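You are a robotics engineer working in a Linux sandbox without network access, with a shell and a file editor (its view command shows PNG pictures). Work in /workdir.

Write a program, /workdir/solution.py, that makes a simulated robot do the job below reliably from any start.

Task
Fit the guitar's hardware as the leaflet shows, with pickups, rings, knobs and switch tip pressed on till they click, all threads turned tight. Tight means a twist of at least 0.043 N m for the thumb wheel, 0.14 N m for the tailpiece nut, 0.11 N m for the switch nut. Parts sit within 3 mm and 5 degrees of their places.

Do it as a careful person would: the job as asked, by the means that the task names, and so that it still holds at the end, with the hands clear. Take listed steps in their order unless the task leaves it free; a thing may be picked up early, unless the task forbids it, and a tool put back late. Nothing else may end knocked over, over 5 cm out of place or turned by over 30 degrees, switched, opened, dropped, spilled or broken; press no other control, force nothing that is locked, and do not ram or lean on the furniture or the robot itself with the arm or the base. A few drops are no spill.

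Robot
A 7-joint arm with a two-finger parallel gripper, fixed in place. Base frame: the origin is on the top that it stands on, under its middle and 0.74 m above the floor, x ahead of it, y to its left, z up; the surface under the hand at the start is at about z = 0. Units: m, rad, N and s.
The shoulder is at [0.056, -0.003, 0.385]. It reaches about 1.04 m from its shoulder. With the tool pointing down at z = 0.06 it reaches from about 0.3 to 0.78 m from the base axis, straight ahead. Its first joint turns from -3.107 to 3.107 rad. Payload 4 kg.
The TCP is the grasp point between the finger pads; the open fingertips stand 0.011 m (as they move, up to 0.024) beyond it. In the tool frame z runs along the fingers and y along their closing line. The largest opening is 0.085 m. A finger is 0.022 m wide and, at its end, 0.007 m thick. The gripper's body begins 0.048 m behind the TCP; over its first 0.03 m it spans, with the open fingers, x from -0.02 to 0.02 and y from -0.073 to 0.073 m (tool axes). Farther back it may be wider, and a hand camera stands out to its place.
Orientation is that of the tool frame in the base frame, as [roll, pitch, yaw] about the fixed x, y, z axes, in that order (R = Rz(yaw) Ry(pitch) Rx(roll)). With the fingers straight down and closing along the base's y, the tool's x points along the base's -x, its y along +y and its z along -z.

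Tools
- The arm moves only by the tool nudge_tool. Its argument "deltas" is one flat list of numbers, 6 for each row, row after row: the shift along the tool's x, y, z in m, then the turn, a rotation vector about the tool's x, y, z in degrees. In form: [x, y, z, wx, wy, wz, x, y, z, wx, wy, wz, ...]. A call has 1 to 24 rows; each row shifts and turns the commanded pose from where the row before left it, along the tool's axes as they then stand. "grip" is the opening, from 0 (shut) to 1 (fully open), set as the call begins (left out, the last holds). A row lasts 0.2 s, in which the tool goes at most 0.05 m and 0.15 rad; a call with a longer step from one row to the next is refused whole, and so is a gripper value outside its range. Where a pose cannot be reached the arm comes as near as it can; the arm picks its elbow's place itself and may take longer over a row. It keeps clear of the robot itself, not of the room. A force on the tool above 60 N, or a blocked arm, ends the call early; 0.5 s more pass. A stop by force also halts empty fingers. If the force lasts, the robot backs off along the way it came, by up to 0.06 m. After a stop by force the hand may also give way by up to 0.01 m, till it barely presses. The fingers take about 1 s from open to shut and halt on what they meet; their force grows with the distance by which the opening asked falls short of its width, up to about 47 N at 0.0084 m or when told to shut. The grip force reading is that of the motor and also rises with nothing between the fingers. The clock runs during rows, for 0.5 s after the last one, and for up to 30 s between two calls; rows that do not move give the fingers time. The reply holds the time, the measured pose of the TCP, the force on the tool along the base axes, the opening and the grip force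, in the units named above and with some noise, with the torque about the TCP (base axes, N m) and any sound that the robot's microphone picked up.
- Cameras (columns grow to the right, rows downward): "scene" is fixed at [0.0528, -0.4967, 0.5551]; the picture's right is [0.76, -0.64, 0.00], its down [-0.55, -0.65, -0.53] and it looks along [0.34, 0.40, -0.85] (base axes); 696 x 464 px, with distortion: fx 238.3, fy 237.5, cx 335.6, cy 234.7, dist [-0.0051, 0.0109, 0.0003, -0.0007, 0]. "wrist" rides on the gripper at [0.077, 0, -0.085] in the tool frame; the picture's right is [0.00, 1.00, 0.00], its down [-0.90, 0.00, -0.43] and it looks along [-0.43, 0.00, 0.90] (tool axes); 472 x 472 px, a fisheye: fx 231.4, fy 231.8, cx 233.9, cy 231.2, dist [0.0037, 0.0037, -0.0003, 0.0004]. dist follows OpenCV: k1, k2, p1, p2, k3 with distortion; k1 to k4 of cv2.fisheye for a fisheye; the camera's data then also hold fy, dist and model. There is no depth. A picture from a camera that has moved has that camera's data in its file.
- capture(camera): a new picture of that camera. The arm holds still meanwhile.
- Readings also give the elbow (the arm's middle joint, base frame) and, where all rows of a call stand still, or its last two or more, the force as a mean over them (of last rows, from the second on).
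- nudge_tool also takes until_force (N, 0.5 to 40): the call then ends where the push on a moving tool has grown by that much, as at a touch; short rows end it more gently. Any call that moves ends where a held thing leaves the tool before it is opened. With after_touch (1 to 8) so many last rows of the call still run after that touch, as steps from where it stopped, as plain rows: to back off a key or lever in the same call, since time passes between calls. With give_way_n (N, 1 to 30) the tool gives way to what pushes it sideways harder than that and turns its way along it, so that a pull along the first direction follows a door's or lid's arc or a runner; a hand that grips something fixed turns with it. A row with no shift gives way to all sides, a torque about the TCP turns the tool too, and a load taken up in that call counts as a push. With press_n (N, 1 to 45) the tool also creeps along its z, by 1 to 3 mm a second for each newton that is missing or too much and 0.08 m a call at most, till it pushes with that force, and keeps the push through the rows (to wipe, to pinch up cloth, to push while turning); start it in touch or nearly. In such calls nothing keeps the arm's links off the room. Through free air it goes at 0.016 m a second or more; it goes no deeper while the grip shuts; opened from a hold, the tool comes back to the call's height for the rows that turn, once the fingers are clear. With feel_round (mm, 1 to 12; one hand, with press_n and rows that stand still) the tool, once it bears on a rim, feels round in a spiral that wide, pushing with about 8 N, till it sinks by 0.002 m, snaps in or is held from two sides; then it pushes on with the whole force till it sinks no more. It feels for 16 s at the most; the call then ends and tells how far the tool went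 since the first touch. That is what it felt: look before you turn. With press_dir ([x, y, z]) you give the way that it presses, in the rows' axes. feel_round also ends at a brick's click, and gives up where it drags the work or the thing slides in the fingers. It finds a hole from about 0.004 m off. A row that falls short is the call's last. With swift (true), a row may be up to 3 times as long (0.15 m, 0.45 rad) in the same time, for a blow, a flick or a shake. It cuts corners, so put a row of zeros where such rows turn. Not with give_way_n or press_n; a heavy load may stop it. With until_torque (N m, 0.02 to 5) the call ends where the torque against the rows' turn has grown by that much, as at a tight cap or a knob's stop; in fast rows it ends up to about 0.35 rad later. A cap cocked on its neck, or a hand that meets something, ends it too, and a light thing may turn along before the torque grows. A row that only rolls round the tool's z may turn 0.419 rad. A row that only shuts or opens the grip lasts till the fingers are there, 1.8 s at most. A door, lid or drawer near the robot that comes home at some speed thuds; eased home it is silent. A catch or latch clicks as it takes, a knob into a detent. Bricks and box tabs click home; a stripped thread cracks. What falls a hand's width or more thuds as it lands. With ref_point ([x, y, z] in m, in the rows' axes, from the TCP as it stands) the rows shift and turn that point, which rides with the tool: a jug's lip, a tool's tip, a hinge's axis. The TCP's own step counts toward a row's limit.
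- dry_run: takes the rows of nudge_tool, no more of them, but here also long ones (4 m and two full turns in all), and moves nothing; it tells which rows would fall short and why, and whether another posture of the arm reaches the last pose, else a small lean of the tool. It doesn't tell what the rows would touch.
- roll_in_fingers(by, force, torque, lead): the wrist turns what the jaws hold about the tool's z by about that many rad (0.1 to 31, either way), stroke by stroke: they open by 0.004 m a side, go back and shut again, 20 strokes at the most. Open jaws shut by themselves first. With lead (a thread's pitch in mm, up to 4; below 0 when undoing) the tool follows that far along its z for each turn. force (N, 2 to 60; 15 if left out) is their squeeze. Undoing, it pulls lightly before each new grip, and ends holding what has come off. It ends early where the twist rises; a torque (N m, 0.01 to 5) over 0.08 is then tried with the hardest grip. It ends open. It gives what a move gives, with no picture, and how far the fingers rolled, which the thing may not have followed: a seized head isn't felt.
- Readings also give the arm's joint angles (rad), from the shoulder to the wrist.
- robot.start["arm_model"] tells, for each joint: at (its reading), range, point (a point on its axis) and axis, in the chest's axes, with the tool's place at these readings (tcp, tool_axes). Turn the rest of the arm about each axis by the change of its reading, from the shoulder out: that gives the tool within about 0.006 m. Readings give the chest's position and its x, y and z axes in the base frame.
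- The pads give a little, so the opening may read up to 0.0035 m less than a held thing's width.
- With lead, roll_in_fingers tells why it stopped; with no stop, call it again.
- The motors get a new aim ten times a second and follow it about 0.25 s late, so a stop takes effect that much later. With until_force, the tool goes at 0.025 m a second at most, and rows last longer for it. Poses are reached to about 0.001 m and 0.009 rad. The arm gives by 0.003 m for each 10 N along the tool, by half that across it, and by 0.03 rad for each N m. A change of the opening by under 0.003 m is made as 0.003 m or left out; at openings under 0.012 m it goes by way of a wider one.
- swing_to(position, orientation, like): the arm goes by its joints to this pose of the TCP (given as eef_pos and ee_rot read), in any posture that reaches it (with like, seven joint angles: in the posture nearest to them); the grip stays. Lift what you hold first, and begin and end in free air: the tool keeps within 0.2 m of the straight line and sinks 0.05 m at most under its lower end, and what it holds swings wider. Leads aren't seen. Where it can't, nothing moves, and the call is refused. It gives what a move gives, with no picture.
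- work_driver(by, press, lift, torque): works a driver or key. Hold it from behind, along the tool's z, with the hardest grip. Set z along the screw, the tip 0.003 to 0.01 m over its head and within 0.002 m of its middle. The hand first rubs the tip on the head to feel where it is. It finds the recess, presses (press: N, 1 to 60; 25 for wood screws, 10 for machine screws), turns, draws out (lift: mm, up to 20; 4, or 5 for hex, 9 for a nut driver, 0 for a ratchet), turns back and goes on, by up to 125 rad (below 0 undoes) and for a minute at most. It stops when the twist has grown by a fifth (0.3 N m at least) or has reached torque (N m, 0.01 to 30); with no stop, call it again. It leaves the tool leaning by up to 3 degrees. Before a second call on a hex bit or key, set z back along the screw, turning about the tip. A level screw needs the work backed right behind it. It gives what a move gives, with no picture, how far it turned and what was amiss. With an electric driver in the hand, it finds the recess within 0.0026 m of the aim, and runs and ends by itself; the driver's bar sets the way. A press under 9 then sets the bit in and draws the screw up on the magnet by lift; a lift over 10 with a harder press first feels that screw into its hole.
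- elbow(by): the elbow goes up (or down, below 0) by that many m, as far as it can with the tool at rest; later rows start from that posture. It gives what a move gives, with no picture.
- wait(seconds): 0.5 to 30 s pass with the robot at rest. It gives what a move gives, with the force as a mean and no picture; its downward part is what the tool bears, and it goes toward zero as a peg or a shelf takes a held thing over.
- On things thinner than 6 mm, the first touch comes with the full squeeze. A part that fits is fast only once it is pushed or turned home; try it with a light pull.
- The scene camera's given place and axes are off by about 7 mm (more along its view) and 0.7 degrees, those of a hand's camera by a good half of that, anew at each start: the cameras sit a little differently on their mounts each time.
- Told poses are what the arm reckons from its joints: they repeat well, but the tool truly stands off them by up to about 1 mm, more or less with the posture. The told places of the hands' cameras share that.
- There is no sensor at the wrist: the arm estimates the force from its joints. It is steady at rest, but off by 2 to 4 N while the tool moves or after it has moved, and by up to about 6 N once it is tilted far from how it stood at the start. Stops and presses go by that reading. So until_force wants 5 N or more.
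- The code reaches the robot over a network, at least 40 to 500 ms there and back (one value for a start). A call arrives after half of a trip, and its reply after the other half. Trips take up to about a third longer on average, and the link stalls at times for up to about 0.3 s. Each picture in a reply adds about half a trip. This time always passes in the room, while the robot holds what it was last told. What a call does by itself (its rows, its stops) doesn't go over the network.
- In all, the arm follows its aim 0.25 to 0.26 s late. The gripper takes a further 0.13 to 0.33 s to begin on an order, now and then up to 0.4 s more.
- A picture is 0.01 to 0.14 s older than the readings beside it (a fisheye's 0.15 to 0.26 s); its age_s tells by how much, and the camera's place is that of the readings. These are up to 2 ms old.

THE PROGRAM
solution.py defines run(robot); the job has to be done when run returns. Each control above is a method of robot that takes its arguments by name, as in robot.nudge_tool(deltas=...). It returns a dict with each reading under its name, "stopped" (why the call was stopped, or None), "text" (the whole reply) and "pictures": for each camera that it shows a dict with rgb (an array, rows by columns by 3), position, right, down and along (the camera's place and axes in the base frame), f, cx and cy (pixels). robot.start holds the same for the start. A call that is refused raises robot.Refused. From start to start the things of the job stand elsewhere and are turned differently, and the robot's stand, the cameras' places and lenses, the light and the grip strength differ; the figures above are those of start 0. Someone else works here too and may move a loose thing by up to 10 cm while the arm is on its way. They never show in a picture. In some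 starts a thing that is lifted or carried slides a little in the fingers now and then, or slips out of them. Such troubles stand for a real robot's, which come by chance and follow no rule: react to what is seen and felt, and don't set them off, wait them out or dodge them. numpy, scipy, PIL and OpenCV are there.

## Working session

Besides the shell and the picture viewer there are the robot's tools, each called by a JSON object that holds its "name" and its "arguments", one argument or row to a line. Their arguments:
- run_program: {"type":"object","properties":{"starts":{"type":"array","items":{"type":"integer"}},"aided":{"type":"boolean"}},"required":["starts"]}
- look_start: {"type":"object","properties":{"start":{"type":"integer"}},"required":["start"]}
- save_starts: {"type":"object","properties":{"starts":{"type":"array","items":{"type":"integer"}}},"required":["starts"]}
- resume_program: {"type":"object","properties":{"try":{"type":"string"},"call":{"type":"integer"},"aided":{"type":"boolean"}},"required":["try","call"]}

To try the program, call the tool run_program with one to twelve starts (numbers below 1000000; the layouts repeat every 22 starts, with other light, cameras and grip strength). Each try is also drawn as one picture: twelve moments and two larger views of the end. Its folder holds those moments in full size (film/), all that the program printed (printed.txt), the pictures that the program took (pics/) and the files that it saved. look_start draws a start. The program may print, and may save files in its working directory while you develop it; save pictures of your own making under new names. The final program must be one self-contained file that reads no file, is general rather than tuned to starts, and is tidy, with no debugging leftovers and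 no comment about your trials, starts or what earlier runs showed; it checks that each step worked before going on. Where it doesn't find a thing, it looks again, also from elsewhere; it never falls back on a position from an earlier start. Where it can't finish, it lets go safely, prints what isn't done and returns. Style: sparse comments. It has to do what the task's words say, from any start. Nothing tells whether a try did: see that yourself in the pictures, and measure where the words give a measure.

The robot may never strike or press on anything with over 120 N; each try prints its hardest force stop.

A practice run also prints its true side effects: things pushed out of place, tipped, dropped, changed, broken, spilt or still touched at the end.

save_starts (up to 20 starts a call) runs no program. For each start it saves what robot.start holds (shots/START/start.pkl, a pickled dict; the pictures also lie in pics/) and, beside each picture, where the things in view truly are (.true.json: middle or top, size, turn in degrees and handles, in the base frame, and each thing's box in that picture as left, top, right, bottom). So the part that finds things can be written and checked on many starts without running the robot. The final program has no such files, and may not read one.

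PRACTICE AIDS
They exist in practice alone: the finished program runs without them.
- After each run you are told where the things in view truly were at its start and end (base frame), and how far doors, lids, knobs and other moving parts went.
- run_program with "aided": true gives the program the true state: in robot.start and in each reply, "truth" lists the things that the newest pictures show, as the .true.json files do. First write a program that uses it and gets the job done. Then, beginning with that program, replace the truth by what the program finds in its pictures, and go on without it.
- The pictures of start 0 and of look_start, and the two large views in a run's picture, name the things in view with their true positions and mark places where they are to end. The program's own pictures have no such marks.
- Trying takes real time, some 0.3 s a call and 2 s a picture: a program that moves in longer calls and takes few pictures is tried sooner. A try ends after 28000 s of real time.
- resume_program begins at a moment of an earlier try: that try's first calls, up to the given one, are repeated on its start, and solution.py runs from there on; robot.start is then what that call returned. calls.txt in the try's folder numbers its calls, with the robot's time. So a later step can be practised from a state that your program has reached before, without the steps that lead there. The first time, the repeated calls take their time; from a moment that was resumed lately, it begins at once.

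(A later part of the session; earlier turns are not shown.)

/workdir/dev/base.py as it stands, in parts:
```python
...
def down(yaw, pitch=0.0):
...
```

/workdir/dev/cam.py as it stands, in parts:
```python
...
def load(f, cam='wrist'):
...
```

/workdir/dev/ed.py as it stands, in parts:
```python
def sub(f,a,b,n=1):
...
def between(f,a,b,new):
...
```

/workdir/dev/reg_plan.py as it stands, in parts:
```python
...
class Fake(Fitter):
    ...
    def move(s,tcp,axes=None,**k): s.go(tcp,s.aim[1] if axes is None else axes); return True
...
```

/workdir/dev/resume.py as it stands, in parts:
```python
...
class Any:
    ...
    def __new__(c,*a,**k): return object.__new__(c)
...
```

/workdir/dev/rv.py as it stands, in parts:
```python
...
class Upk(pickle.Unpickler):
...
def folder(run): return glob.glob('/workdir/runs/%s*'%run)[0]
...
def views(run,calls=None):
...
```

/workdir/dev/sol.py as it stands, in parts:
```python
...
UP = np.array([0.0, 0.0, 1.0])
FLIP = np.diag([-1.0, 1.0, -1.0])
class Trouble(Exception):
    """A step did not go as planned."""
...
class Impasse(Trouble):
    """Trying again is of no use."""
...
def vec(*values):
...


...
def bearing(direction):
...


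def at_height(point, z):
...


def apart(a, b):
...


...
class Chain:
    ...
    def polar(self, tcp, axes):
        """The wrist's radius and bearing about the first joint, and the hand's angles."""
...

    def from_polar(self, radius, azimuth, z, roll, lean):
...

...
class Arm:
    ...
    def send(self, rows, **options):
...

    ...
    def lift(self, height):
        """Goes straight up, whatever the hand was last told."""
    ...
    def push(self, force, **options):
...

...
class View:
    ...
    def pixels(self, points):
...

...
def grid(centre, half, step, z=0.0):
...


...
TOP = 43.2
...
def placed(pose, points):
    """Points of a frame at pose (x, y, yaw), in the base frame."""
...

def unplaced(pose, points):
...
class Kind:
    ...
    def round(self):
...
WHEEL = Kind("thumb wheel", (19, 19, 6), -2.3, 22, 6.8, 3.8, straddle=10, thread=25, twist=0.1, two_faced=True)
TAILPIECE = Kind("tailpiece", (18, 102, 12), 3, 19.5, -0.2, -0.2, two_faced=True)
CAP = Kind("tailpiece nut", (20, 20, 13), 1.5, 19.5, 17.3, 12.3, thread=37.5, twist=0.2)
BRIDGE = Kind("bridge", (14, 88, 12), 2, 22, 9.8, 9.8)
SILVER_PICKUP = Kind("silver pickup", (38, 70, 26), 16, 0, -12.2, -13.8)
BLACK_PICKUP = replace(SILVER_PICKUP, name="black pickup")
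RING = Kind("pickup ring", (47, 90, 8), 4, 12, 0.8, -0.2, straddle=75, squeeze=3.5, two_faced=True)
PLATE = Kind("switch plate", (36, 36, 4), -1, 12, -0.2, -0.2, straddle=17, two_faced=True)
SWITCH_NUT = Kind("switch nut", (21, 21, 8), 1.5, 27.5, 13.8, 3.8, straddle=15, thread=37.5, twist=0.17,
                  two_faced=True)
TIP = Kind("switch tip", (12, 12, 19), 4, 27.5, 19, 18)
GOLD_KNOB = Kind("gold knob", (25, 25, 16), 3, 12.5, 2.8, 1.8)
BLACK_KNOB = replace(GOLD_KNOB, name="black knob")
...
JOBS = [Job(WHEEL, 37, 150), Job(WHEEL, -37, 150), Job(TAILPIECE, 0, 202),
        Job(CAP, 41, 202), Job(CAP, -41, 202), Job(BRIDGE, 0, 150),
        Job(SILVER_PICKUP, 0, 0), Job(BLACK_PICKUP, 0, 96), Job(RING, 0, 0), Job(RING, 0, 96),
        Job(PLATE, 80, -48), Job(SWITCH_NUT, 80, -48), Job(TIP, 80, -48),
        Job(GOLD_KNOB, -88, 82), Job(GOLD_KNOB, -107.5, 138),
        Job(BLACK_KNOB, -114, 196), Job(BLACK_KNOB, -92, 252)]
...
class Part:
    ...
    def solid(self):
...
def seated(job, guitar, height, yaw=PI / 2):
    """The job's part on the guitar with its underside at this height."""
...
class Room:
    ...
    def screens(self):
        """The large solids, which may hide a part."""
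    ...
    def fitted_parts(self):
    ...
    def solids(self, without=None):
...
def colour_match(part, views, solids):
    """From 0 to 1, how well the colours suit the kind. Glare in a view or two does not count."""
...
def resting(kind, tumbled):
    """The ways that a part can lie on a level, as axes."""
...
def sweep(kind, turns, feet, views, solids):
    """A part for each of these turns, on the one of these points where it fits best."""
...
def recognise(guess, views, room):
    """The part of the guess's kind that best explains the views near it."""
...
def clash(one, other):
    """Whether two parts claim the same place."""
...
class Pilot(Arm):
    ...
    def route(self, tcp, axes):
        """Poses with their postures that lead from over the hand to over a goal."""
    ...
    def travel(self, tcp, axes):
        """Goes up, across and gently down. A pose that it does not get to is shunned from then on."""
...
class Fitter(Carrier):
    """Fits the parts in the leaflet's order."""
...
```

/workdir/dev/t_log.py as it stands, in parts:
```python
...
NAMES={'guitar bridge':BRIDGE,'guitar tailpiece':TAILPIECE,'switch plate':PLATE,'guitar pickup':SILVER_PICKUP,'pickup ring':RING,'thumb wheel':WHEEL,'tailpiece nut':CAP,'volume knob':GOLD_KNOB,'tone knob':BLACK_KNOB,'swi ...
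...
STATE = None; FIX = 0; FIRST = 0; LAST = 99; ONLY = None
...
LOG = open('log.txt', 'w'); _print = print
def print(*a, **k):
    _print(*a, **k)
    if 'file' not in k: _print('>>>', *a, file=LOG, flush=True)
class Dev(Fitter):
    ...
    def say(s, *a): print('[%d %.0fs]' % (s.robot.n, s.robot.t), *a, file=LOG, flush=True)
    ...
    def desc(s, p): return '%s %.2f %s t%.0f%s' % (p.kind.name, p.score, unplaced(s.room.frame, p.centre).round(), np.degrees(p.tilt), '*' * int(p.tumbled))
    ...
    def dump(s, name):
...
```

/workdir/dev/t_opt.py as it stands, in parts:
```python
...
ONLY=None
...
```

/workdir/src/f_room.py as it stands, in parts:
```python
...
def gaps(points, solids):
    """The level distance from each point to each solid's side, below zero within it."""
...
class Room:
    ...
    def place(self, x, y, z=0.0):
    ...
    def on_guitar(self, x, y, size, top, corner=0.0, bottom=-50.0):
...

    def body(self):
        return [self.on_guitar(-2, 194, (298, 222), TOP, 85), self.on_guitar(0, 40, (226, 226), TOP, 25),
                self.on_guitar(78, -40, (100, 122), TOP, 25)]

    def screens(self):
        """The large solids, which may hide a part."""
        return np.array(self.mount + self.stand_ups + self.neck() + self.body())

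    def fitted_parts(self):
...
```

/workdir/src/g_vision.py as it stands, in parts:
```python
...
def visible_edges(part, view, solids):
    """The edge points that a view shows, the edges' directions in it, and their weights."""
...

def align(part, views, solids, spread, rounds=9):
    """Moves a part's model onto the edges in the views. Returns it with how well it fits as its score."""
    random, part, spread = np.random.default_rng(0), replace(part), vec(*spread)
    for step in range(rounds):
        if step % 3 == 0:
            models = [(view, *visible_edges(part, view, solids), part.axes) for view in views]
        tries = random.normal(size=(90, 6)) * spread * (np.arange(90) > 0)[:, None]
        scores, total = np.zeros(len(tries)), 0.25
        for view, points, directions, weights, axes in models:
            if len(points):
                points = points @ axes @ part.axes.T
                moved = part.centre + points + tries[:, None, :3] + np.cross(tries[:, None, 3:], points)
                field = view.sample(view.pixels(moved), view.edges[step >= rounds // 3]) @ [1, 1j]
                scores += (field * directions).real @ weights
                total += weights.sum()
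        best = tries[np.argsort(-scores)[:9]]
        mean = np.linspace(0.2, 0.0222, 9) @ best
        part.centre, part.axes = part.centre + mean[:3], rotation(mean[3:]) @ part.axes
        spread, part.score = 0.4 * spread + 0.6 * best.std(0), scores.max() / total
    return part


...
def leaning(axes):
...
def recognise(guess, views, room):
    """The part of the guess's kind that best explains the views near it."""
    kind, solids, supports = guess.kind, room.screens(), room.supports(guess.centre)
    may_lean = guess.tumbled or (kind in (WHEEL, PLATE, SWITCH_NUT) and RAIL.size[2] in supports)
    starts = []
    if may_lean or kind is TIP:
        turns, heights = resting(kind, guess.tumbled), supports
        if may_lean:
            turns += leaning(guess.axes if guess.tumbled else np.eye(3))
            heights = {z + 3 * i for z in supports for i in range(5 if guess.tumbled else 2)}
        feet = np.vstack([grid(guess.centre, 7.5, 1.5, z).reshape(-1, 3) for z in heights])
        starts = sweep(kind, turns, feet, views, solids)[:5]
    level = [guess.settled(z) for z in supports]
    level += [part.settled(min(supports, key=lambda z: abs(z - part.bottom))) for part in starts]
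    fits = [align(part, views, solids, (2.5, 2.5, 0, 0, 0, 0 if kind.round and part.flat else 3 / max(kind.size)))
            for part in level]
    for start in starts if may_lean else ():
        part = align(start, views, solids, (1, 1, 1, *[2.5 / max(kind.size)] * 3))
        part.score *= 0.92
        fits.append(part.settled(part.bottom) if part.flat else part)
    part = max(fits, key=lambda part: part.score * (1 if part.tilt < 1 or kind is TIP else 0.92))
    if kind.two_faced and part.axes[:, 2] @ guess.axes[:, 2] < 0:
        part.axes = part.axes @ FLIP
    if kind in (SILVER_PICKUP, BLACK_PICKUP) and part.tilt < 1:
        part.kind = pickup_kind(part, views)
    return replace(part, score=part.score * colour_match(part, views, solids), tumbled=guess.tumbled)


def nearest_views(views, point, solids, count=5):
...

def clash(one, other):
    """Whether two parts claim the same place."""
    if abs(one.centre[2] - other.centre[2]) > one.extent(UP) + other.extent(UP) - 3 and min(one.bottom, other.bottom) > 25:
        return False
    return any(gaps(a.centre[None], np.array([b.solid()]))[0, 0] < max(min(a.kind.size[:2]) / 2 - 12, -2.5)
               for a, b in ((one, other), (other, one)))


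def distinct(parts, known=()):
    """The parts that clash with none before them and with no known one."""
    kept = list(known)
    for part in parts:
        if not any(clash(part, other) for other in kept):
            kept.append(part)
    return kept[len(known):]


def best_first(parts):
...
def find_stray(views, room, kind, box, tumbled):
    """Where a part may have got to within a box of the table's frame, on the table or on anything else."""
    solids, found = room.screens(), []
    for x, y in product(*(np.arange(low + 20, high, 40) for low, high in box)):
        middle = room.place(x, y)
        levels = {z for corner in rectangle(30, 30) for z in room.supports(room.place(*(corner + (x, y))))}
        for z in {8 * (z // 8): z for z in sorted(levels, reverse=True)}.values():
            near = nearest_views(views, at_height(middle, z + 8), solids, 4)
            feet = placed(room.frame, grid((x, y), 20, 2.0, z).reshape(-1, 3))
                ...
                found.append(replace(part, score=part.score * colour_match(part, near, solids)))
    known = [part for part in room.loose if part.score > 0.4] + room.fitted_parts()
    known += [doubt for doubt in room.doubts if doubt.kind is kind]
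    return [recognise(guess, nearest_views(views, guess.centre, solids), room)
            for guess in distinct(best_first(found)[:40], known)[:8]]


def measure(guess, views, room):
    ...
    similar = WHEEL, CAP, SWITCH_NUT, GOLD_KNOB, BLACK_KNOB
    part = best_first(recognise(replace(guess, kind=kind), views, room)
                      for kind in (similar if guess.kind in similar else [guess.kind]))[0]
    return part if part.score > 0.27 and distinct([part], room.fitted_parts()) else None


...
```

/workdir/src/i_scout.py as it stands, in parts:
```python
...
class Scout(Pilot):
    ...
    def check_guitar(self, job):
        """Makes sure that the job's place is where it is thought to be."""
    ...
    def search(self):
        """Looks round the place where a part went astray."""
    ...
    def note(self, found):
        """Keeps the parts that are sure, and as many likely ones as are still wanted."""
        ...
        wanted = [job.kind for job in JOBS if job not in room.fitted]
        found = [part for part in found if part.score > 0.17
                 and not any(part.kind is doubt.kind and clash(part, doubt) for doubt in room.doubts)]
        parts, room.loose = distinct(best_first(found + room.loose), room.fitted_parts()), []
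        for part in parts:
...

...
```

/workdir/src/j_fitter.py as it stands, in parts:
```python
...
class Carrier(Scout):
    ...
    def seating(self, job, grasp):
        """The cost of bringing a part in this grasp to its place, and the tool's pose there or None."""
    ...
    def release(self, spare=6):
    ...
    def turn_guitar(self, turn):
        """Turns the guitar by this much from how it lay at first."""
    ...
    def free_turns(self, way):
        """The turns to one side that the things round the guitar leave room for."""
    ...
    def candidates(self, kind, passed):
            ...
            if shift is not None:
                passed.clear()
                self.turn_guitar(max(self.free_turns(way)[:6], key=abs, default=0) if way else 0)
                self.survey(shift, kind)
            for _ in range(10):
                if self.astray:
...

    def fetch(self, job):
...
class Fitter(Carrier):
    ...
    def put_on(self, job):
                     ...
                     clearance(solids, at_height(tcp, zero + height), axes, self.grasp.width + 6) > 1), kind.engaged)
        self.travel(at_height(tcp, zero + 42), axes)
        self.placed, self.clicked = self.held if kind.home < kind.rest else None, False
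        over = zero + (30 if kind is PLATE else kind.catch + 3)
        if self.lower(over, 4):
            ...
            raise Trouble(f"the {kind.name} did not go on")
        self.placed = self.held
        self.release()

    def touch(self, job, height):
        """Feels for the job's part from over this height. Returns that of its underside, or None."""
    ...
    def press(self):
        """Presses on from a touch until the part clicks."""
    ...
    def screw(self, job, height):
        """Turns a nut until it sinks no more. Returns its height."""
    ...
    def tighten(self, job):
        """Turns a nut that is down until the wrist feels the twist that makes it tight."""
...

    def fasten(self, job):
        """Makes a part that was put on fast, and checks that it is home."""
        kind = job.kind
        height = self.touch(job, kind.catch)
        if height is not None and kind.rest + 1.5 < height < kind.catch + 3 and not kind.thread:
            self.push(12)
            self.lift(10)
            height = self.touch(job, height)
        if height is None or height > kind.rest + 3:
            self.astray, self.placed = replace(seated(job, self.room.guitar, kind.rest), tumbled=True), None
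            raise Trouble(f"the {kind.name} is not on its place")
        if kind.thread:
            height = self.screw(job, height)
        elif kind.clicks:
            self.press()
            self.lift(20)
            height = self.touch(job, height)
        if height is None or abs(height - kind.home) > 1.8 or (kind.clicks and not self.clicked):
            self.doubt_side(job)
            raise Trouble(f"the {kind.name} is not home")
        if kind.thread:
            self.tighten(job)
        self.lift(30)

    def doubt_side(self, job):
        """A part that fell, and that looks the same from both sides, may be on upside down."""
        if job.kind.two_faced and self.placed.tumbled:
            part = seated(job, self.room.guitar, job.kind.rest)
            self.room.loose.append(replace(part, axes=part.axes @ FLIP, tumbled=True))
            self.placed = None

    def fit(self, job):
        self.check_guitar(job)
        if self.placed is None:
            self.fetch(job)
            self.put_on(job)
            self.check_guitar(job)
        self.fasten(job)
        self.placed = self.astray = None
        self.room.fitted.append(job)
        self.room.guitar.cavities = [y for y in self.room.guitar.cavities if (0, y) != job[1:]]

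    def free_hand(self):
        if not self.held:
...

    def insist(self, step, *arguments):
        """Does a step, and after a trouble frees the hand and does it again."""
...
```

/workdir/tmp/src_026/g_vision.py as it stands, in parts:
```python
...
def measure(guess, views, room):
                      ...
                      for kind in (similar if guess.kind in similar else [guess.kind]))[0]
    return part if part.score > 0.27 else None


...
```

View /workdir/tmp/o.png

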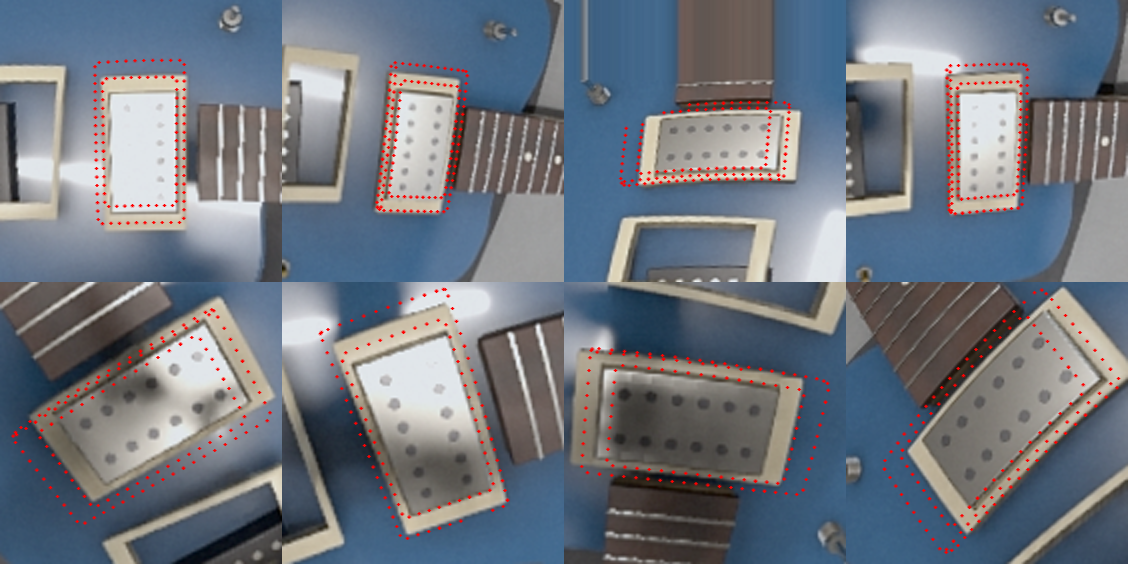

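```bash
cd /workdir && cat > tmp/a1.py <<'E'
import sys,time; sys.path.insert(0,'/workdir/dev')
from rv import *
V=list(views('029_start7',[1055,1058,1062,1066]).values())
f=Fitter.__new__(Fitter); f.__dict__.update(Upk(open(folder('029_start7')+'/search1051.pkl','rb')).load())
room=f.room; solids=room.screens(); kind=RING
T=vec(328,-6,56)
for z in (43.2,48,52,55.2):
    feet=grid(T,20,2.,z).reshape(-1,3)
    p=sweep(kind,resting(kind,True),feet,V,solids[:0])[0]
    print(z,p.centre,round(p.score,2),np.degrees(bearing(p.axes[:,0])),colour_match(p,V,solids),[q.kind.name for q in room.fitted_parts() if clash(p,q)])
    t=time.time(); p.tumbled=True; r=recognise(p,V,room); print('   ',r.centre,np.degrees(r.tilt),r.score,time.time()-t,[q.kind.name for q in room.fitted_parts() if clash(r,q)])
E
python tmp/a1.py; grep -l "left the fingers\|dropped\|lost" runs/026_*/log.txt; grep -h -B1 "left the fingers" runs/026_*/log.txt | cut -c1-150 | head -40
```

```text
43.2 [328.   -6.   47.2] 0.32 93.58310653803446 0.9850040203524015 ['black pickup']
    [328.02  -5.8   55.5 ] 14.554725887899883 0.6584207955194641 0.8399336338043213 ['black pickup']
48 [328.  -6.  52.] 0.36 93.58310653803446 0.9830159920513696 ['black pickup']
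    [328.02  -5.8   55.5 ] 14.554725887899883 0.6584207955194641 0.8389348983764648 ['black pickup']
52 [328.  -6.  56.] 0.37 93.58310653803446 0.9773502846039154 ['black pickup']
    [328.02  -5.8   55.5 ] 14.554725887899883 0.6584207955194641 0.8468301296234131 ['black pickup']
55.2 [328.   -6.   59.2] 0.34 93.58310653803446 0.8719993734088237 []
    [328.02  -5.8   55.5 ] 14.554725887899883 0.6584207955194641 0.8489835262298584 ['black pickup']
```

```bash
cd /workdir && for d in runs/026_*; do echo == $d; grep ">>>" $d/log.txt | cut -c1-90 | sort | uniq -c | sort -rn | head -4; grep -B3 "held thing left" $d/trace.txt | grep -v "press\|push" | cut -c1-150 | tail -4; done 2>&1 | head -90
```

```text
== runs/026_start0
      8 >>> Trying again: the switch nut is not where it should be
      2 >>> Trying again: the hand fell short (stopped in row 3: the held thing left the tool; the
      1 >>> Trying again: the tailpiece nut is not home
      1 >>> Trying again: the hand fell short (None)
1782 3631 fetch>pick>move nudge 5  [ 302.8 -266.8   54.2] [-194.8    5.7] F [-2.9 -2.1 -1.8] w 9.4 31N 
1783 3632 fetch>put_down>travel>move nudge 4  [ 302.8 -267.7   90. ] [-194.8    5.6] F [-1.7  0.2 -0.2] w 5.5 0N ['stopped in row 3: the held thing le
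--
2382 4897 fasten>lift nudge 3  [277.4  67.   75.9] [-188.    15.2] F [-3.2  0.4 -0.5] w 38.6 1N ['stopped in row 3: the held thing left the tool; the 
== runs/026_start13
      3 >>> Trying again: the tailpiece nut is not home
      1 >>> Trying again: the swing fell short (the held thing left the tool; the commanded pose i
      1 >>> Trying again: the hand fell short (stopped in row 5: the held thing left the tool; the
      1 >>> Traceback (most recent call last):
1021 2270 fetch>pick>grip nudge 1 {'grip': 0.5117647058823529} [ 402.5 -265.3   27.1] [88.1 10.2] F [-0.3 -1.2  0.6] w 46.7 17N 
1022 2271 fetch>pick>move nudge 5  [ 401.9 -264.7   52.4] [88.2 10.2] F [ 0.4  0.  -2.9] w 46.7 18N 
1023 2273 put_on>check_guitar>look_from>travel>move nudge 4  [ 401.9 -264.8  125.5] [88.2 10.2] F [ 1.2 -0.2 -1.8] w 46.7 18N 
1024 2276 put_on>check_guitar>look_from>travel>swing swing 0  [336.9 -77.  201.6] [-184.3    3.1] F [ 0.3  0.3 -0.8] w 41.5 0N ['stopped: the held thi
== runs/026_start19
      1 >>> Trying again: the tailpiece is not in the fingers
      1 >>> Traceback (most recent call last):
      1 >>> Not done: ['tailpiece', 'tailpiece nut', 'tailpiece nut', 'bridge', 'silver pickup', '
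440 957 put_on>move nudge 3  [303.1  22.9 107.2] [-180.1   10.1] F [0.4 0.2 1.8] w 18.0 44N 
441 958 put_on>settle>move nudge 3  [303.1  22.9  94.1] [-180.1   10. ] F [1.3 1.1 1.7] w 18.0 44N 
442 959 put_on>settle>move nudge 3  [303.8  22.8  94.9] [-180.1   10.5] F [-0.3  0.5  0.5] w 18.0 44N 
443 961 put_on>lower>move nudge 13 {'until_force': 6} [304.1  23.   86.2] [-180.1   10.6] F [0.6 0.3 3.5] w 8.9 0N ['stopped in row 5: the held thing 
== runs/026_start2
      6 >>> Trying again: the pickup ring is not home
      2 >>> Trying again: the tailpiece nut is not home
      1 >>> Not done: [] cpu 99 MB 327
1096 2203 fasten>touch>lower>move nudge 11 {'until_force': 6} [296.5 -79.5  74.6] [-179.8   10.5] F [ 1.1 -1.1 -0.9] w 41.6 0N ['stopped in row 11: th
1099 2208 fasten>lift nudge 3  [296.8 -79.4  77.5] [-180.    10.5] F [ 1.5 -1.4 -1.6] w 39.3 0N ['stopped in row 3: the held thing left the tool; the 
--
1853 3492 fasten>lift nudge 3  [280.4  23.8  80.5] [-188.7   15.1] F [ 1.9 -0.8 -0.8] w 45.6 2N ['stopped in row 3: the held thing left the tool; the 
== runs/026_start20
      7 >>> Trying again: the fingers did not pass the neck
      1 >>> Trying again: the thumb wheel is not in the fingers
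      1 >>> Trying again: the hand fell short (None)
      1 >>> Stopped: the fingers did not pass the neck
== runs/026_start3
      1 >>> Trying again: the tailpiece is not in the fingers
      1 >>> Not done: [] cpu 54 MB 338
1015 2500 fasten>lift nudge 3  [296.  -79.   78.2] [-179.9   10.1] F [-1.5 -0.7  0.1] w 42.0 0N ['stopped in row 3: the held thing left the tool; the 
== runs/026_start4
      2 >>> Trying again: the thumb wheel is not where it should be
      1 >>> ne 1677, in fit
      1 >>> Trying again: the tailpiece nut is not where it should be
      1 >>> Trying again: the hand fell short (stopped in row 5: the held thing left the tool; the
--
1050 2290 fasten>lift nudge 3  [295.9 -28.4  73.1] [-180.1   10.4] F [ 0.5 -0.8  0.9] w 46.7 23N ['heard: snap', 'stopped in row 3: the held thing lef
1051 2291 fasten>touch>grip nudge 1 {'grip': 0.48823529411764705} [295.9 -28.4  73.1] [-180.1   10.4] F [ 0.5 -0.5  0.9] w 46.7 20N 
1052 2292 fasten>touch>travel>move nudge 3  [295.2 -28.4 107.2] [-180.1   10.4] F [0.1 0.  0. ] w 41.2 0N ['stopped in row 3: the held thing left the 
== runs/026_start5
      6 >>> Trying again: the fingers did not pass the neck
      1 >>> Trying again: the hand fell short (None)
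      1 >>> Trying again: no silver pickup could be taken
      1 >>> Stopped: the fingers did not pass the neck
== runs/026_start7
      3 >>> Trying again: the pickup ring is not home
      2 >>> Trying again: the pickup ring is not where it should be
      1 >>> Trying again: the tailpiece is not in the fingers
      1 >>> Trying again: the swing fell short (the held thing left the tool; the commanded pose i
1150 2486 fasten>lift nudge 3  [303.6  14.2  75.2] [-169.7   10.1] F [-1.  -0.2 -0.1] w 41.2 12N ['stops so far: 1, the hardest at 286 N', 'stopped in
--
1172 2517 fasten>lift nudge 3  [303.7  14.8  75.3] [-169.7   10.3] F [-0.8 -0.3 -0.2] w 41.6 39N ['stops so far: 1, the hardest at 286 N', 'stopped in
--
== runs/026_start8
      1 >>> Trying again: the switch tip is not in the fingers
      1 >>> Trying again: the hand fell short (None)
      1 >>> Not done: [] cpu 61 MB 339
878 1904 fasten>touch>settle>move nudge 3  [ 293.9 -178.6   79.3] [-180.1    5.7] F [-1.7 -1.3  2.6] w 42.0 0N 
879 1906 fasten>touch>settle>move nudge 3  [ 294.7 -179.1   79.2] [-180.2    5.8] F [-0.4  0.3  1.8] w 42.0 0N 
880 1908 fasten>touch>lower>move nudge 5 {'until_force': 6} [ 295.3 -180.3   74.1] [-180.2    5.6] F [ 0.2 -4.1  6.3] w 41.2 12N ['stopped in row 5: t
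881 1909 fasten>lift nudge 4  [ 294.3 -179.3   90.9] [-180.1    5.6] F [-0.4  0.1  2. ] w 42.4 0N ['stopped in row 3: the held thing left the tool; th
```

```bash
cd /workdir && cat dev/ed.py && cat dev/reg_see.py | head -70
```

```text
def sub(f,a,b,n=1):
    f='/workdir/'+f; s=open(f).read(); assert s.count(a)>=1,(f,a); open(f,'w').write(s.replace(a,b,n))
def between(f,a,b,new):
    f='/workdir/'+f; s=open(f).read(); i=s.index(a); j=s.index(b,i) if b else len(s); open(f,'w').write(s[:i]+new+s[j:])
"""vision regression on logged runs: python reg_see.py MODE RUN..."""
import sys,time,re; sys.path.insert(0,'/workdir/dev')
from rv import *
KN={k.name:k for k in LOOKS}
def events(run,word):
    job=0
    for l in open(folder(run)+'/log.txt'):
        m=re.match(r'\[(\d+) \d+s\] (.*)',l)
        if not m: continue
        if m[2].startswith('JOB'): job=int(m[2].split()[1])
        if m[2].startswith(word): yield int(m[1]),job,m[2]
def err(p,V):
    T=[t for v in V for t in v.truth if t['name'] in NAMES and NAMES[t['name']].size==p.kind.size]
    t=min(T,key=lambda t:apart(np.array(t['centre'])*1000,p.centre),default=None)
    if t is None or apart(np.array(t['centre'])*1000,p.centre)>30: return None,None
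    return p.centre-np.array(t['centre'])*1000,t['tilt']
def d(p,room): return '%s %.2f %s t%.0f'%(p.kind.name,p.score,unplaced(room.frame,p.centre).round(),np.degrees(p.tilt))
if __name__=='__main__':
 mode=sys.argv[1]
 for run in sys.argv[2:]:
  shots=[s[0] for s in pickle.load(open(folder(run)+'/shots.pkl','rb'))]
  if mode in('measure','tumbled'):
    seen=set(); n=0; t0=time.time(); worst=0
    for call,job,l in events(run,'inspect'):
        m=re.match(r'inspect (.*?) [\d.]+ \[(.*?)\] up (\S+)',l); pos=vec(*map(float,m[2].split())); key=(m[1],*np.round(pos/15))
        if key in seen: continue
        seen.add(key); room=fitter(run,job).room; V=list(views(run,[c for c in shots if c<=call][-3:]).values())
        g=min((p for p in room.loose if p.kind.name==m[1]),key=lambda p:apart(p.centre,placed(room.frame,pos)),default=None)
        if g is None or apart(g.centre,placed(room.frame,pos))>5:
            T=[t for v in V for t in v.truth if t['name'] in NAMES and apart(np.array(t['centre'])*1000,placed(room.frame,pos))<8]
            if not T: continue
            g=Part(KN[m[1]],placed(room.frame,pos),spin(np.radians(T[0]['yaw'])))
        g.tumbled=mode=='tumbled'
        p=measure(g,V,room); n+=1
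        e,tilt=err(p,V) if p else (None,None)
        bad=p is None or p.kind is not g.kind or (e is not None and (np.linalg.norm(e)>1.8 or abs(np.degrees(p.tilt)-tilt)>4)) or (e is None and p.kind is not TIP and not p.upright)
        if bad or (tilt and p.kind is not TIP): print(run,call,'BAD' if bad else 'ok',g.kind.name,'->',p and d(p,room),e,tilt,flush=True)
    print(run,n,'measured %.0fs'%(time.time()-t0),flush=True)
  if mode=='survey':
    f=fitter(run,0); room=f.room; call=next(events(run,'noted'))[0]; n=int(next(events(run,'noted'))[2].split()[1]); V=list(views(run,[c for c in shots if c<=call][-n:]).values())
    room.loose=[]; t0=time.time()
    f.note(find_parts(V,room,dict.fromkeys(BLACK_PICKUP if j.kind is SILVER_PICKUP else j.kind for j in JOBS),AREA))
    print(run,'%.0fs'%(time.time()-t0),len(room.loose),'lack',[k.name for k in {j.kind for j in JOBS} if sum(p.kind is k for p in room.loose)<sum(j.kind is k for j in JOBS)],[ (d(p,room),*err(p,V)) for p in room.loose if p.score<.33 or (not p.upright and p.kind is not TIP) or (err(p,V)[0] is not None and np.linalg.norm(err(p,V)[0])>3)],flush=True)
```

```bash
cd /workdir && python - <<'E'
import sys; sys.path.insert(0,'dev')
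from ed import *
between('src/f_room.py','    def body(self):','    def screens','''    def body(self):
        """The body as blocks round its cavities."""
        blocks = [(-2, 210, (298, 188), 75), (78, -40, (100, 122), 25), (0, 48, (150, 56), 0), (0, -46, (150, 52), 0),
                  (-75, 60, (78, 266), 20), (75, 60, (78, 266), 20), (-90, 150, (96, 140), 35), (86, 150, (96, 140), 35)]
        return ([self.on_guitar(x, y, size, TOP, corner) for x, y, size, corner in blocks]
                + [self.on_guitar(0, 60, (220, 260), TOP + SILVER_PICKUP.home, 25)])

''')
between('src/g_vision.py','def clash(','def distinct','''def clash(one, other):
    """Whether two parts claim the same place."""
    if one.kind is not other.kind and any(part.tumbled and not part.flat for part in (one, other)):
        return np.linalg.norm(one.centre - other.centre) < 10
    return any(gaps(a.centre[None], np.array([b.solid()]))[0, 0] < max(min(a.kind.size[:2]) / 2 - 12, -2.5)
               for a, b in ((one, other), (other, one)))


''')
sub('src/g_vision.py','def align(','''def blanked(view, parts, solids):
    """The view without the edges of these parts."""
    view, mask = copy(view), np.ones((*view.rgb.shape[:2], 1), np.float32)
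    for part in parts:
        radius = round(1 + 2 * view.focal[0] / np.linalg.norm(view.place - part.centre))
        for pixel in view.pixels(part.centre + visible_edges(part, view, solids)[0]):
            cv2.circle(mask, pixel.round().astype(int).tolist(), radius, 0, -1)
    view.edges = [field * mask for field in view.edges]
    return view


def align(''')
sub('src/g_vision.py','''        turns, heights = resting(kind, guess.tumbled), supports
        if may_lean:
            turns += leaning(guess.axes if guess.tumbled else np.eye(3))
            heights = {z + 3 * i for z in supports for i in range(5 if guess.tumbled else 2)}
''','''        turns, heights = resting(kind, guess.tumbled), supports
        if guess.tumbled:
            turns += leaning(guess.axes)
            heights = np.arange(guess.centre[2] + 3, max(-2, guess.centre[2] - 16 - max(kind.size) / 4), -3)
        elif may_lean:
            turns += leaning(np.eye(3))
            heights = supports + [z + 3 for z in supports]
''')
sub('src/g_vision.py','''    solids, found = room.screens(), []
    for x, y in product(*(np''','''    solids, found = room.screens(), []
    known = [part for part in room.loose if part.score > 0.4] + room.fitted_parts()
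    views = [blanked(view, known, solids) for view in views]
    for x, y in product(*(np''')
sub('src/g_vision.py','''    known = [part for part in room.loose if part.score > 0.4] + room.fitted_parts()
    known += [doubt for doubt in room.doubts if doubt.kind is kind]
    return [recognise(guess, nearest_views(views, guess.centre, solids), room)
            for guess in distinct(best_first(found)[:40], known)[:8]]
''','''    found = distinct(best_first(found)[:40], [doubt for doubt in room.doubts if doubt.kind is kind])
    return [recognise(replace(guess, tumbled=tumbled), nearest_views(views, guess.centre, solids), room)
            for guess in found[:8]]
''')
sub('src/g_vision.py','''    part = best_first(recognise(replace(guess, kind=kind), views, room)''','''    views = [blanked(view, room.fitted_parts(), room.screens()) for view in views]
    part = best_first(recognise(replace(guess, kind=kind), views, room)''')
sub('src/g_vision.py',"part.score > 0.27 and distinct([part], room.fitted_parts()) else","part.score > 0.27 else")
sub('src/i_scout.py','''        found = [part for part in found if part.score > 0.17
''','''        found = [part for part in found if part.score > 0.17 and gaps(part.centre[None], np.array(room.stand_ups)).min() > 0
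''')
sub('src/i_scout.py',"distinct(best_first(found + room.loose), room.fitted_parts()), []","distinct(best_first(found + room.loose)), []")
sub('src/j_fitter.py','''                passed.clear()
                self.turn_guitar(max(self.free_turns(way)[:6], key=abs, default=0) if way else 0)
''','''                self.turn_guitar(max(self.free_turns(way)[:6], key=abs, default=0) if way else 0)
                self.room.loose = [part for part in self.room.loose if part not in passed]
''')
sub('src/j_fitter.py','''        self.travel(at_height(tcp, zero + 42), axes)
        self.placed, self.clicked = self.held if kind.home < kind.rest else None, False
''','''        self.placed, self.clicked = self.held, False
        self.travel(at_height(tcp, zero + 42), axes)
''')
sub('src/j_fitter.py','''        self.placed = self.held
        self.release()

    def touch''','''        self.release()

    def touch''')
between('src/j_fitter.py','    def fasten(','    def free_hand','''    def fasten(self, job):
        """Makes a part that was put on fast, and checks that it is home."""
        kind = job.kind
        self.astray = replace(seated(job, self.room.guitar, kind.rest), tumbled=True)
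        height = self.touch(job, kind.catch)
        if height is not None and kind.rest + 1.5 < height < kind.catch + 3 and not kind.thread:
            self.push(12)
            self.lift(10)
            height = self.touch(job, height)
        if height is None or height > kind.rest + 3:
            self.placed = None
            raise Trouble(f"the {kind.name} is not on its place")
        if kind.thread:
            height = self.screw(job, height)
        elif kind.clicks:
            self.press()
            self.lift(20)
            height = self.touch(job, height)
        if height is None or abs(height - kind.home) > 1.8 or (kind.clicks and not self.clicked):
            self.doubt_side(job)
            raise Trouble(f"the {kind.name} is not home")
        self.astray = None
        if kind.thread:
            self.tighten(job)
        self.lift(30)

    def doubt_side(self, job):
        """A part that fell, and that looks the same from both sides, may be on upside down."""
        if job.kind.two_faced and self.placed.tumbled:
            self.room.loose.append(replace(self.astray, axes=self.astray.axes @ FLIP))
            self.placed = self.astray = None

    def doubt_place(self, job):
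        """Looks whether a part that may be on the job's place is clearly somewhere else."""
        known, seat = list(self.room.loose), seated(job, self.room.guitar, job.kind.rest)
        self.search()
        for part in distinct(self.room.loose, known):
            distance, skew = apart(part.centre, seat.centre), abs(part.axes[:, 0] @ seat.axes[:, 1])
            if part.score > 0.35 and not (distance < 3 and part.upright and (part.kind.round or skew < 0.06)):
                self.placed = None
            elif distance < 60:
                self.room.loose.remove(part)

    def fit(self, job):
        self.check_guitar(job)
        if self.placed and self.astray:
            self.doubt_place(job)
        if self.placed is None:
            self.fetch(job)
            self.put_on(job)
            self.check_guitar(job)
        self.fasten(job)
        self.placed = None
        self.room.fitted.append(job)
        self.note([])
        self.room.guitar.cavities = [y for y in self.room.guitar.cavities if (0, y) != job[1:]]

''')
E
python dev/build.py && cat > tmp/a1.py <<'E'
import sys,time; sys.path.insert(0,'/workdir/dev')
from rv import *
V=list(views('029_start7',[1055,1058,1062,1066]).values())
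f=Fitter.__new__(Fitter); f.__dict__.update(Upk(open(folder('029_start7')+'/search1051.pkl','rb')).load())
room=f.room; lost=f.astray; t=time.time()
box = [(middle - 140, middle + 140) for middle in unplaced(room.frame, lost.centre)[:2]]
for p in find_stray(V,room,RING,box,True): print(p.centre,np.degrees(p.tilt),p.score)
print(time.time()-t)
for kind in (WHEEL,CAP,BRIDGE,TAILPIECE,TIP,GOLD_KNOB,BLACK_KNOB,SWITCH_NUT,PLATE,BLACK_PICKUP):
    t=time.time(); print(kind.name,[(unplaced(room.guitar.pose,p.centre).round().tolist(),round(float(p.score),2)) for p in best_first(find_stray(V,room,kind,box,True))[:2]],round(time.time()-t))
E
python tmp/a1.py
```

```text
[327.97  -5.83  55.95] 16.026118726294065 0.5250215196333509
[335.46 -74.24  38.5 ] 24.403420609710903 0.15105533365557197
[ 350.1  -149.38   48.32] 13.898164434912461 0.18742367432201587
[386.78  54.74  29.4 ] 15.942630128133164 0.00048193985186359406
[445.37   8.1   14.4 ] 33.96305003084219 0.17499747371525293
[442.09  70.24   7.  ] 0.0 0.09438327024470941
[ 258.83 -147.3     1.45] 1.2074182697257333e-06 0.17078606414664105
[ 442.98 -148.57    1.14] 0.0 0.20485665341774167
26.45552158355713
thumb wheel [([-31.0, 59.0, 56.0], 0.04), ([-32.0, 59.0, 56.0], 0.04)] 10
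tailpiece nut [([-34.0, 59.0, 57.0], 0.25), ([36.0, 59.0, 41.0], 0.2)] 11
bridge [([9.0, 50.0, 53.0], 0.3), ([10.0, 57.0, 49.0], 0.3)] 79
tailpiece [([121.0, 20.0, 15.0], 0.29), ([4.0, 59.0, 41.0], 0.25)] 62
switch tip [([18.0, -37.0, 55.0], 0.04), ([18.0, -37.0, 55.0], 0.04)] 8
gold knob [([47.0, 80.0, 56.0], 0.03), ([45.0, 59.0, 56.0], 0.02)] 10
black knob [([148.0, 135.0, 30.0], 0.23), ([153.0, 195.0, 50.0], 0.22)] 10
switch nut [([-17.0, -63.0, 46.0], 0.35), ([-32.0, 61.0, 55.0], 0.3)] 9
switch plate [([-15.0, 65.0, 41.0], 0.16), ([22.0, 64.0, 39.0], 0.1)] 3
black pickup [([9.0, 65.0, 40.0], 0.39), ([-168.0, -47.0, 16.0], 0.26)] 66
```

```bash
cd /workdir && sed -i 's/if part.score > 0.35 and not (distance/if part.score > 0.42 and not (distance/' src/j_fitter.py && cat > dev/t_drop.py <<'E'
P_DROP = 1.0
class Dev(Dev):
    fell = ()
    def truth_of(s, kind):
        return [(unplaced(s.room.frame, np.array(t['centre']) * 1000).round().astype(int).tolist(), t['tilt']) for t in s.robot.truth if NAMES.get(t['name']) and NAMES[t['name']].size == kind.size]
    def search(s):
        kind = s.astray.kind; known = list(s.room.loose); super().search()
        s.say('   found', [s.desc(p) for p in s.room.loose if p not in known], 'truth', s.truth_of(kind))
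    def put_on(s, job):
        rng = np.random.default_rng([JOBS.index(job), int(abs(s.mount[0]) * 1000)])
        _, pose = s.seating(job, s.grasp)
        if job not in s.fell and pose is not None and rng.random() < P_DROP:
            s.fell += (job,); u = rng.random(); tcp, axes = pose; zero = tcp[2] - job.kind.engaged
            s.placed, s.clicked = s.held, False
            grip = min(1, (s.grasp.width + 8) / 85); v = np.zeros(3)
            if u < .15:
                s.move(at_height(s.aim[0], rng.uniform(s.aim[0][2], 125)), step=20); v = 10 * UP
            elif u < .6:
                poses, _ = s.route(at_height(tcp, zero + 42), axes); a, b = s.chain.polar(*poses[0]), s.chain.polar(*poses[-1]); w = rng.uniform(.1, .9)
                mid = s.chain.from_polar(*(a + w * (b - a))); v = s.chain.from_polar(*(a + (w + .05) * (b - a)))[0] - mid[0]
                v *= min(25, np.linalg.norm(v) * 20 * (1 - w) / 3) / np.linalg.norm(v); s.travel(*mid)
            else:
                s.travel(at_height(tcp + [*rng.normal(size=2) * .7, 0], rng.uniform(zero + (30 if job.kind is PLATE else job.kind.catch + 3), 125)), axes)
            s.say('DROP u %.2f at' % u, unplaced(s.room.frame, s.tcp).round())
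            s.send([[*(s.axes.T @ v / 1000), 0, 0, 0]] * 3, grip=grip)
        super().put_on(job)
    def candidates(s, kind, passed):
        s.surveys = 0; return super().candidates(kind, passed)
    def survey(s, *a):
        s.surveys = getattr(s, 'surveys', 0) + 1
        if s.surveys > 1: raise Impasse('dev: one survey only')
        super().survey(*a)
    def work(s):
        if not STATE:
            s.insist(s.calibrate); s.insist(s.survey)
        for i, job in enumerate(JOBS):
            if job not in s.room.fitted and (ONLY is None or i in ONLY):
                try: s.insist(s.fit, job)
                except Impasse as e:
                    print('FAILED', i, job.kind.name, e); s.dump('fail%02d.pkl' % i); s.insist(s.free_hand); s.placed = s.astray = None; s.room.fitted.append(job)
                s.insist(s.turn_guitar, 0)
E
python - <<'E'
import sys; sys.path.insert(0,'/workdir/dev')
from ed import *
sub('dev/t_log.py',"""    if 'file' not in k: _print('>>>', *a, file=LOG, flush=True)""","""    if 'file' not in k: _print('>>>', *a, file=LOG, flush=True)""")
sub('dev/t_log.py',"""    _print(*a, **k)
""","""    if 'file' in k or not str(a[0]).startswith('Trying'): _print(*a, **k)
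""")
E
echo > dev/t_opt.py; python dev/build.py t_log.py t_opt.py t_drop.py; python dev/reg_plan.py 6 2>&1 | tail -22 | cut -c1-150; python dev/reg_see.py survey 026_start3 026_start20 | cut -c1-600
```

```text
6 24s thumb wheel: pick(l37 sh0 w19) down(0) | pickup ring: turn13 | switch tip: pick(l43 sh0 w12)
026_start3 16s 17 lack [] [('thumb wheel 0.46 [-132. -166.   16.] t34', array([ 1.31,  0.04, -0.28]), 34)]
026_start20 16s 16 lack ['black knob'] [('thumb wheel 0.51 [-132. -170.   15.] t25', array([-0.34, -0.25,  0.46]), 27)]
```

```bash
cd /workdir && cp -r src tmp/src_030
```

```text
(no output)
```

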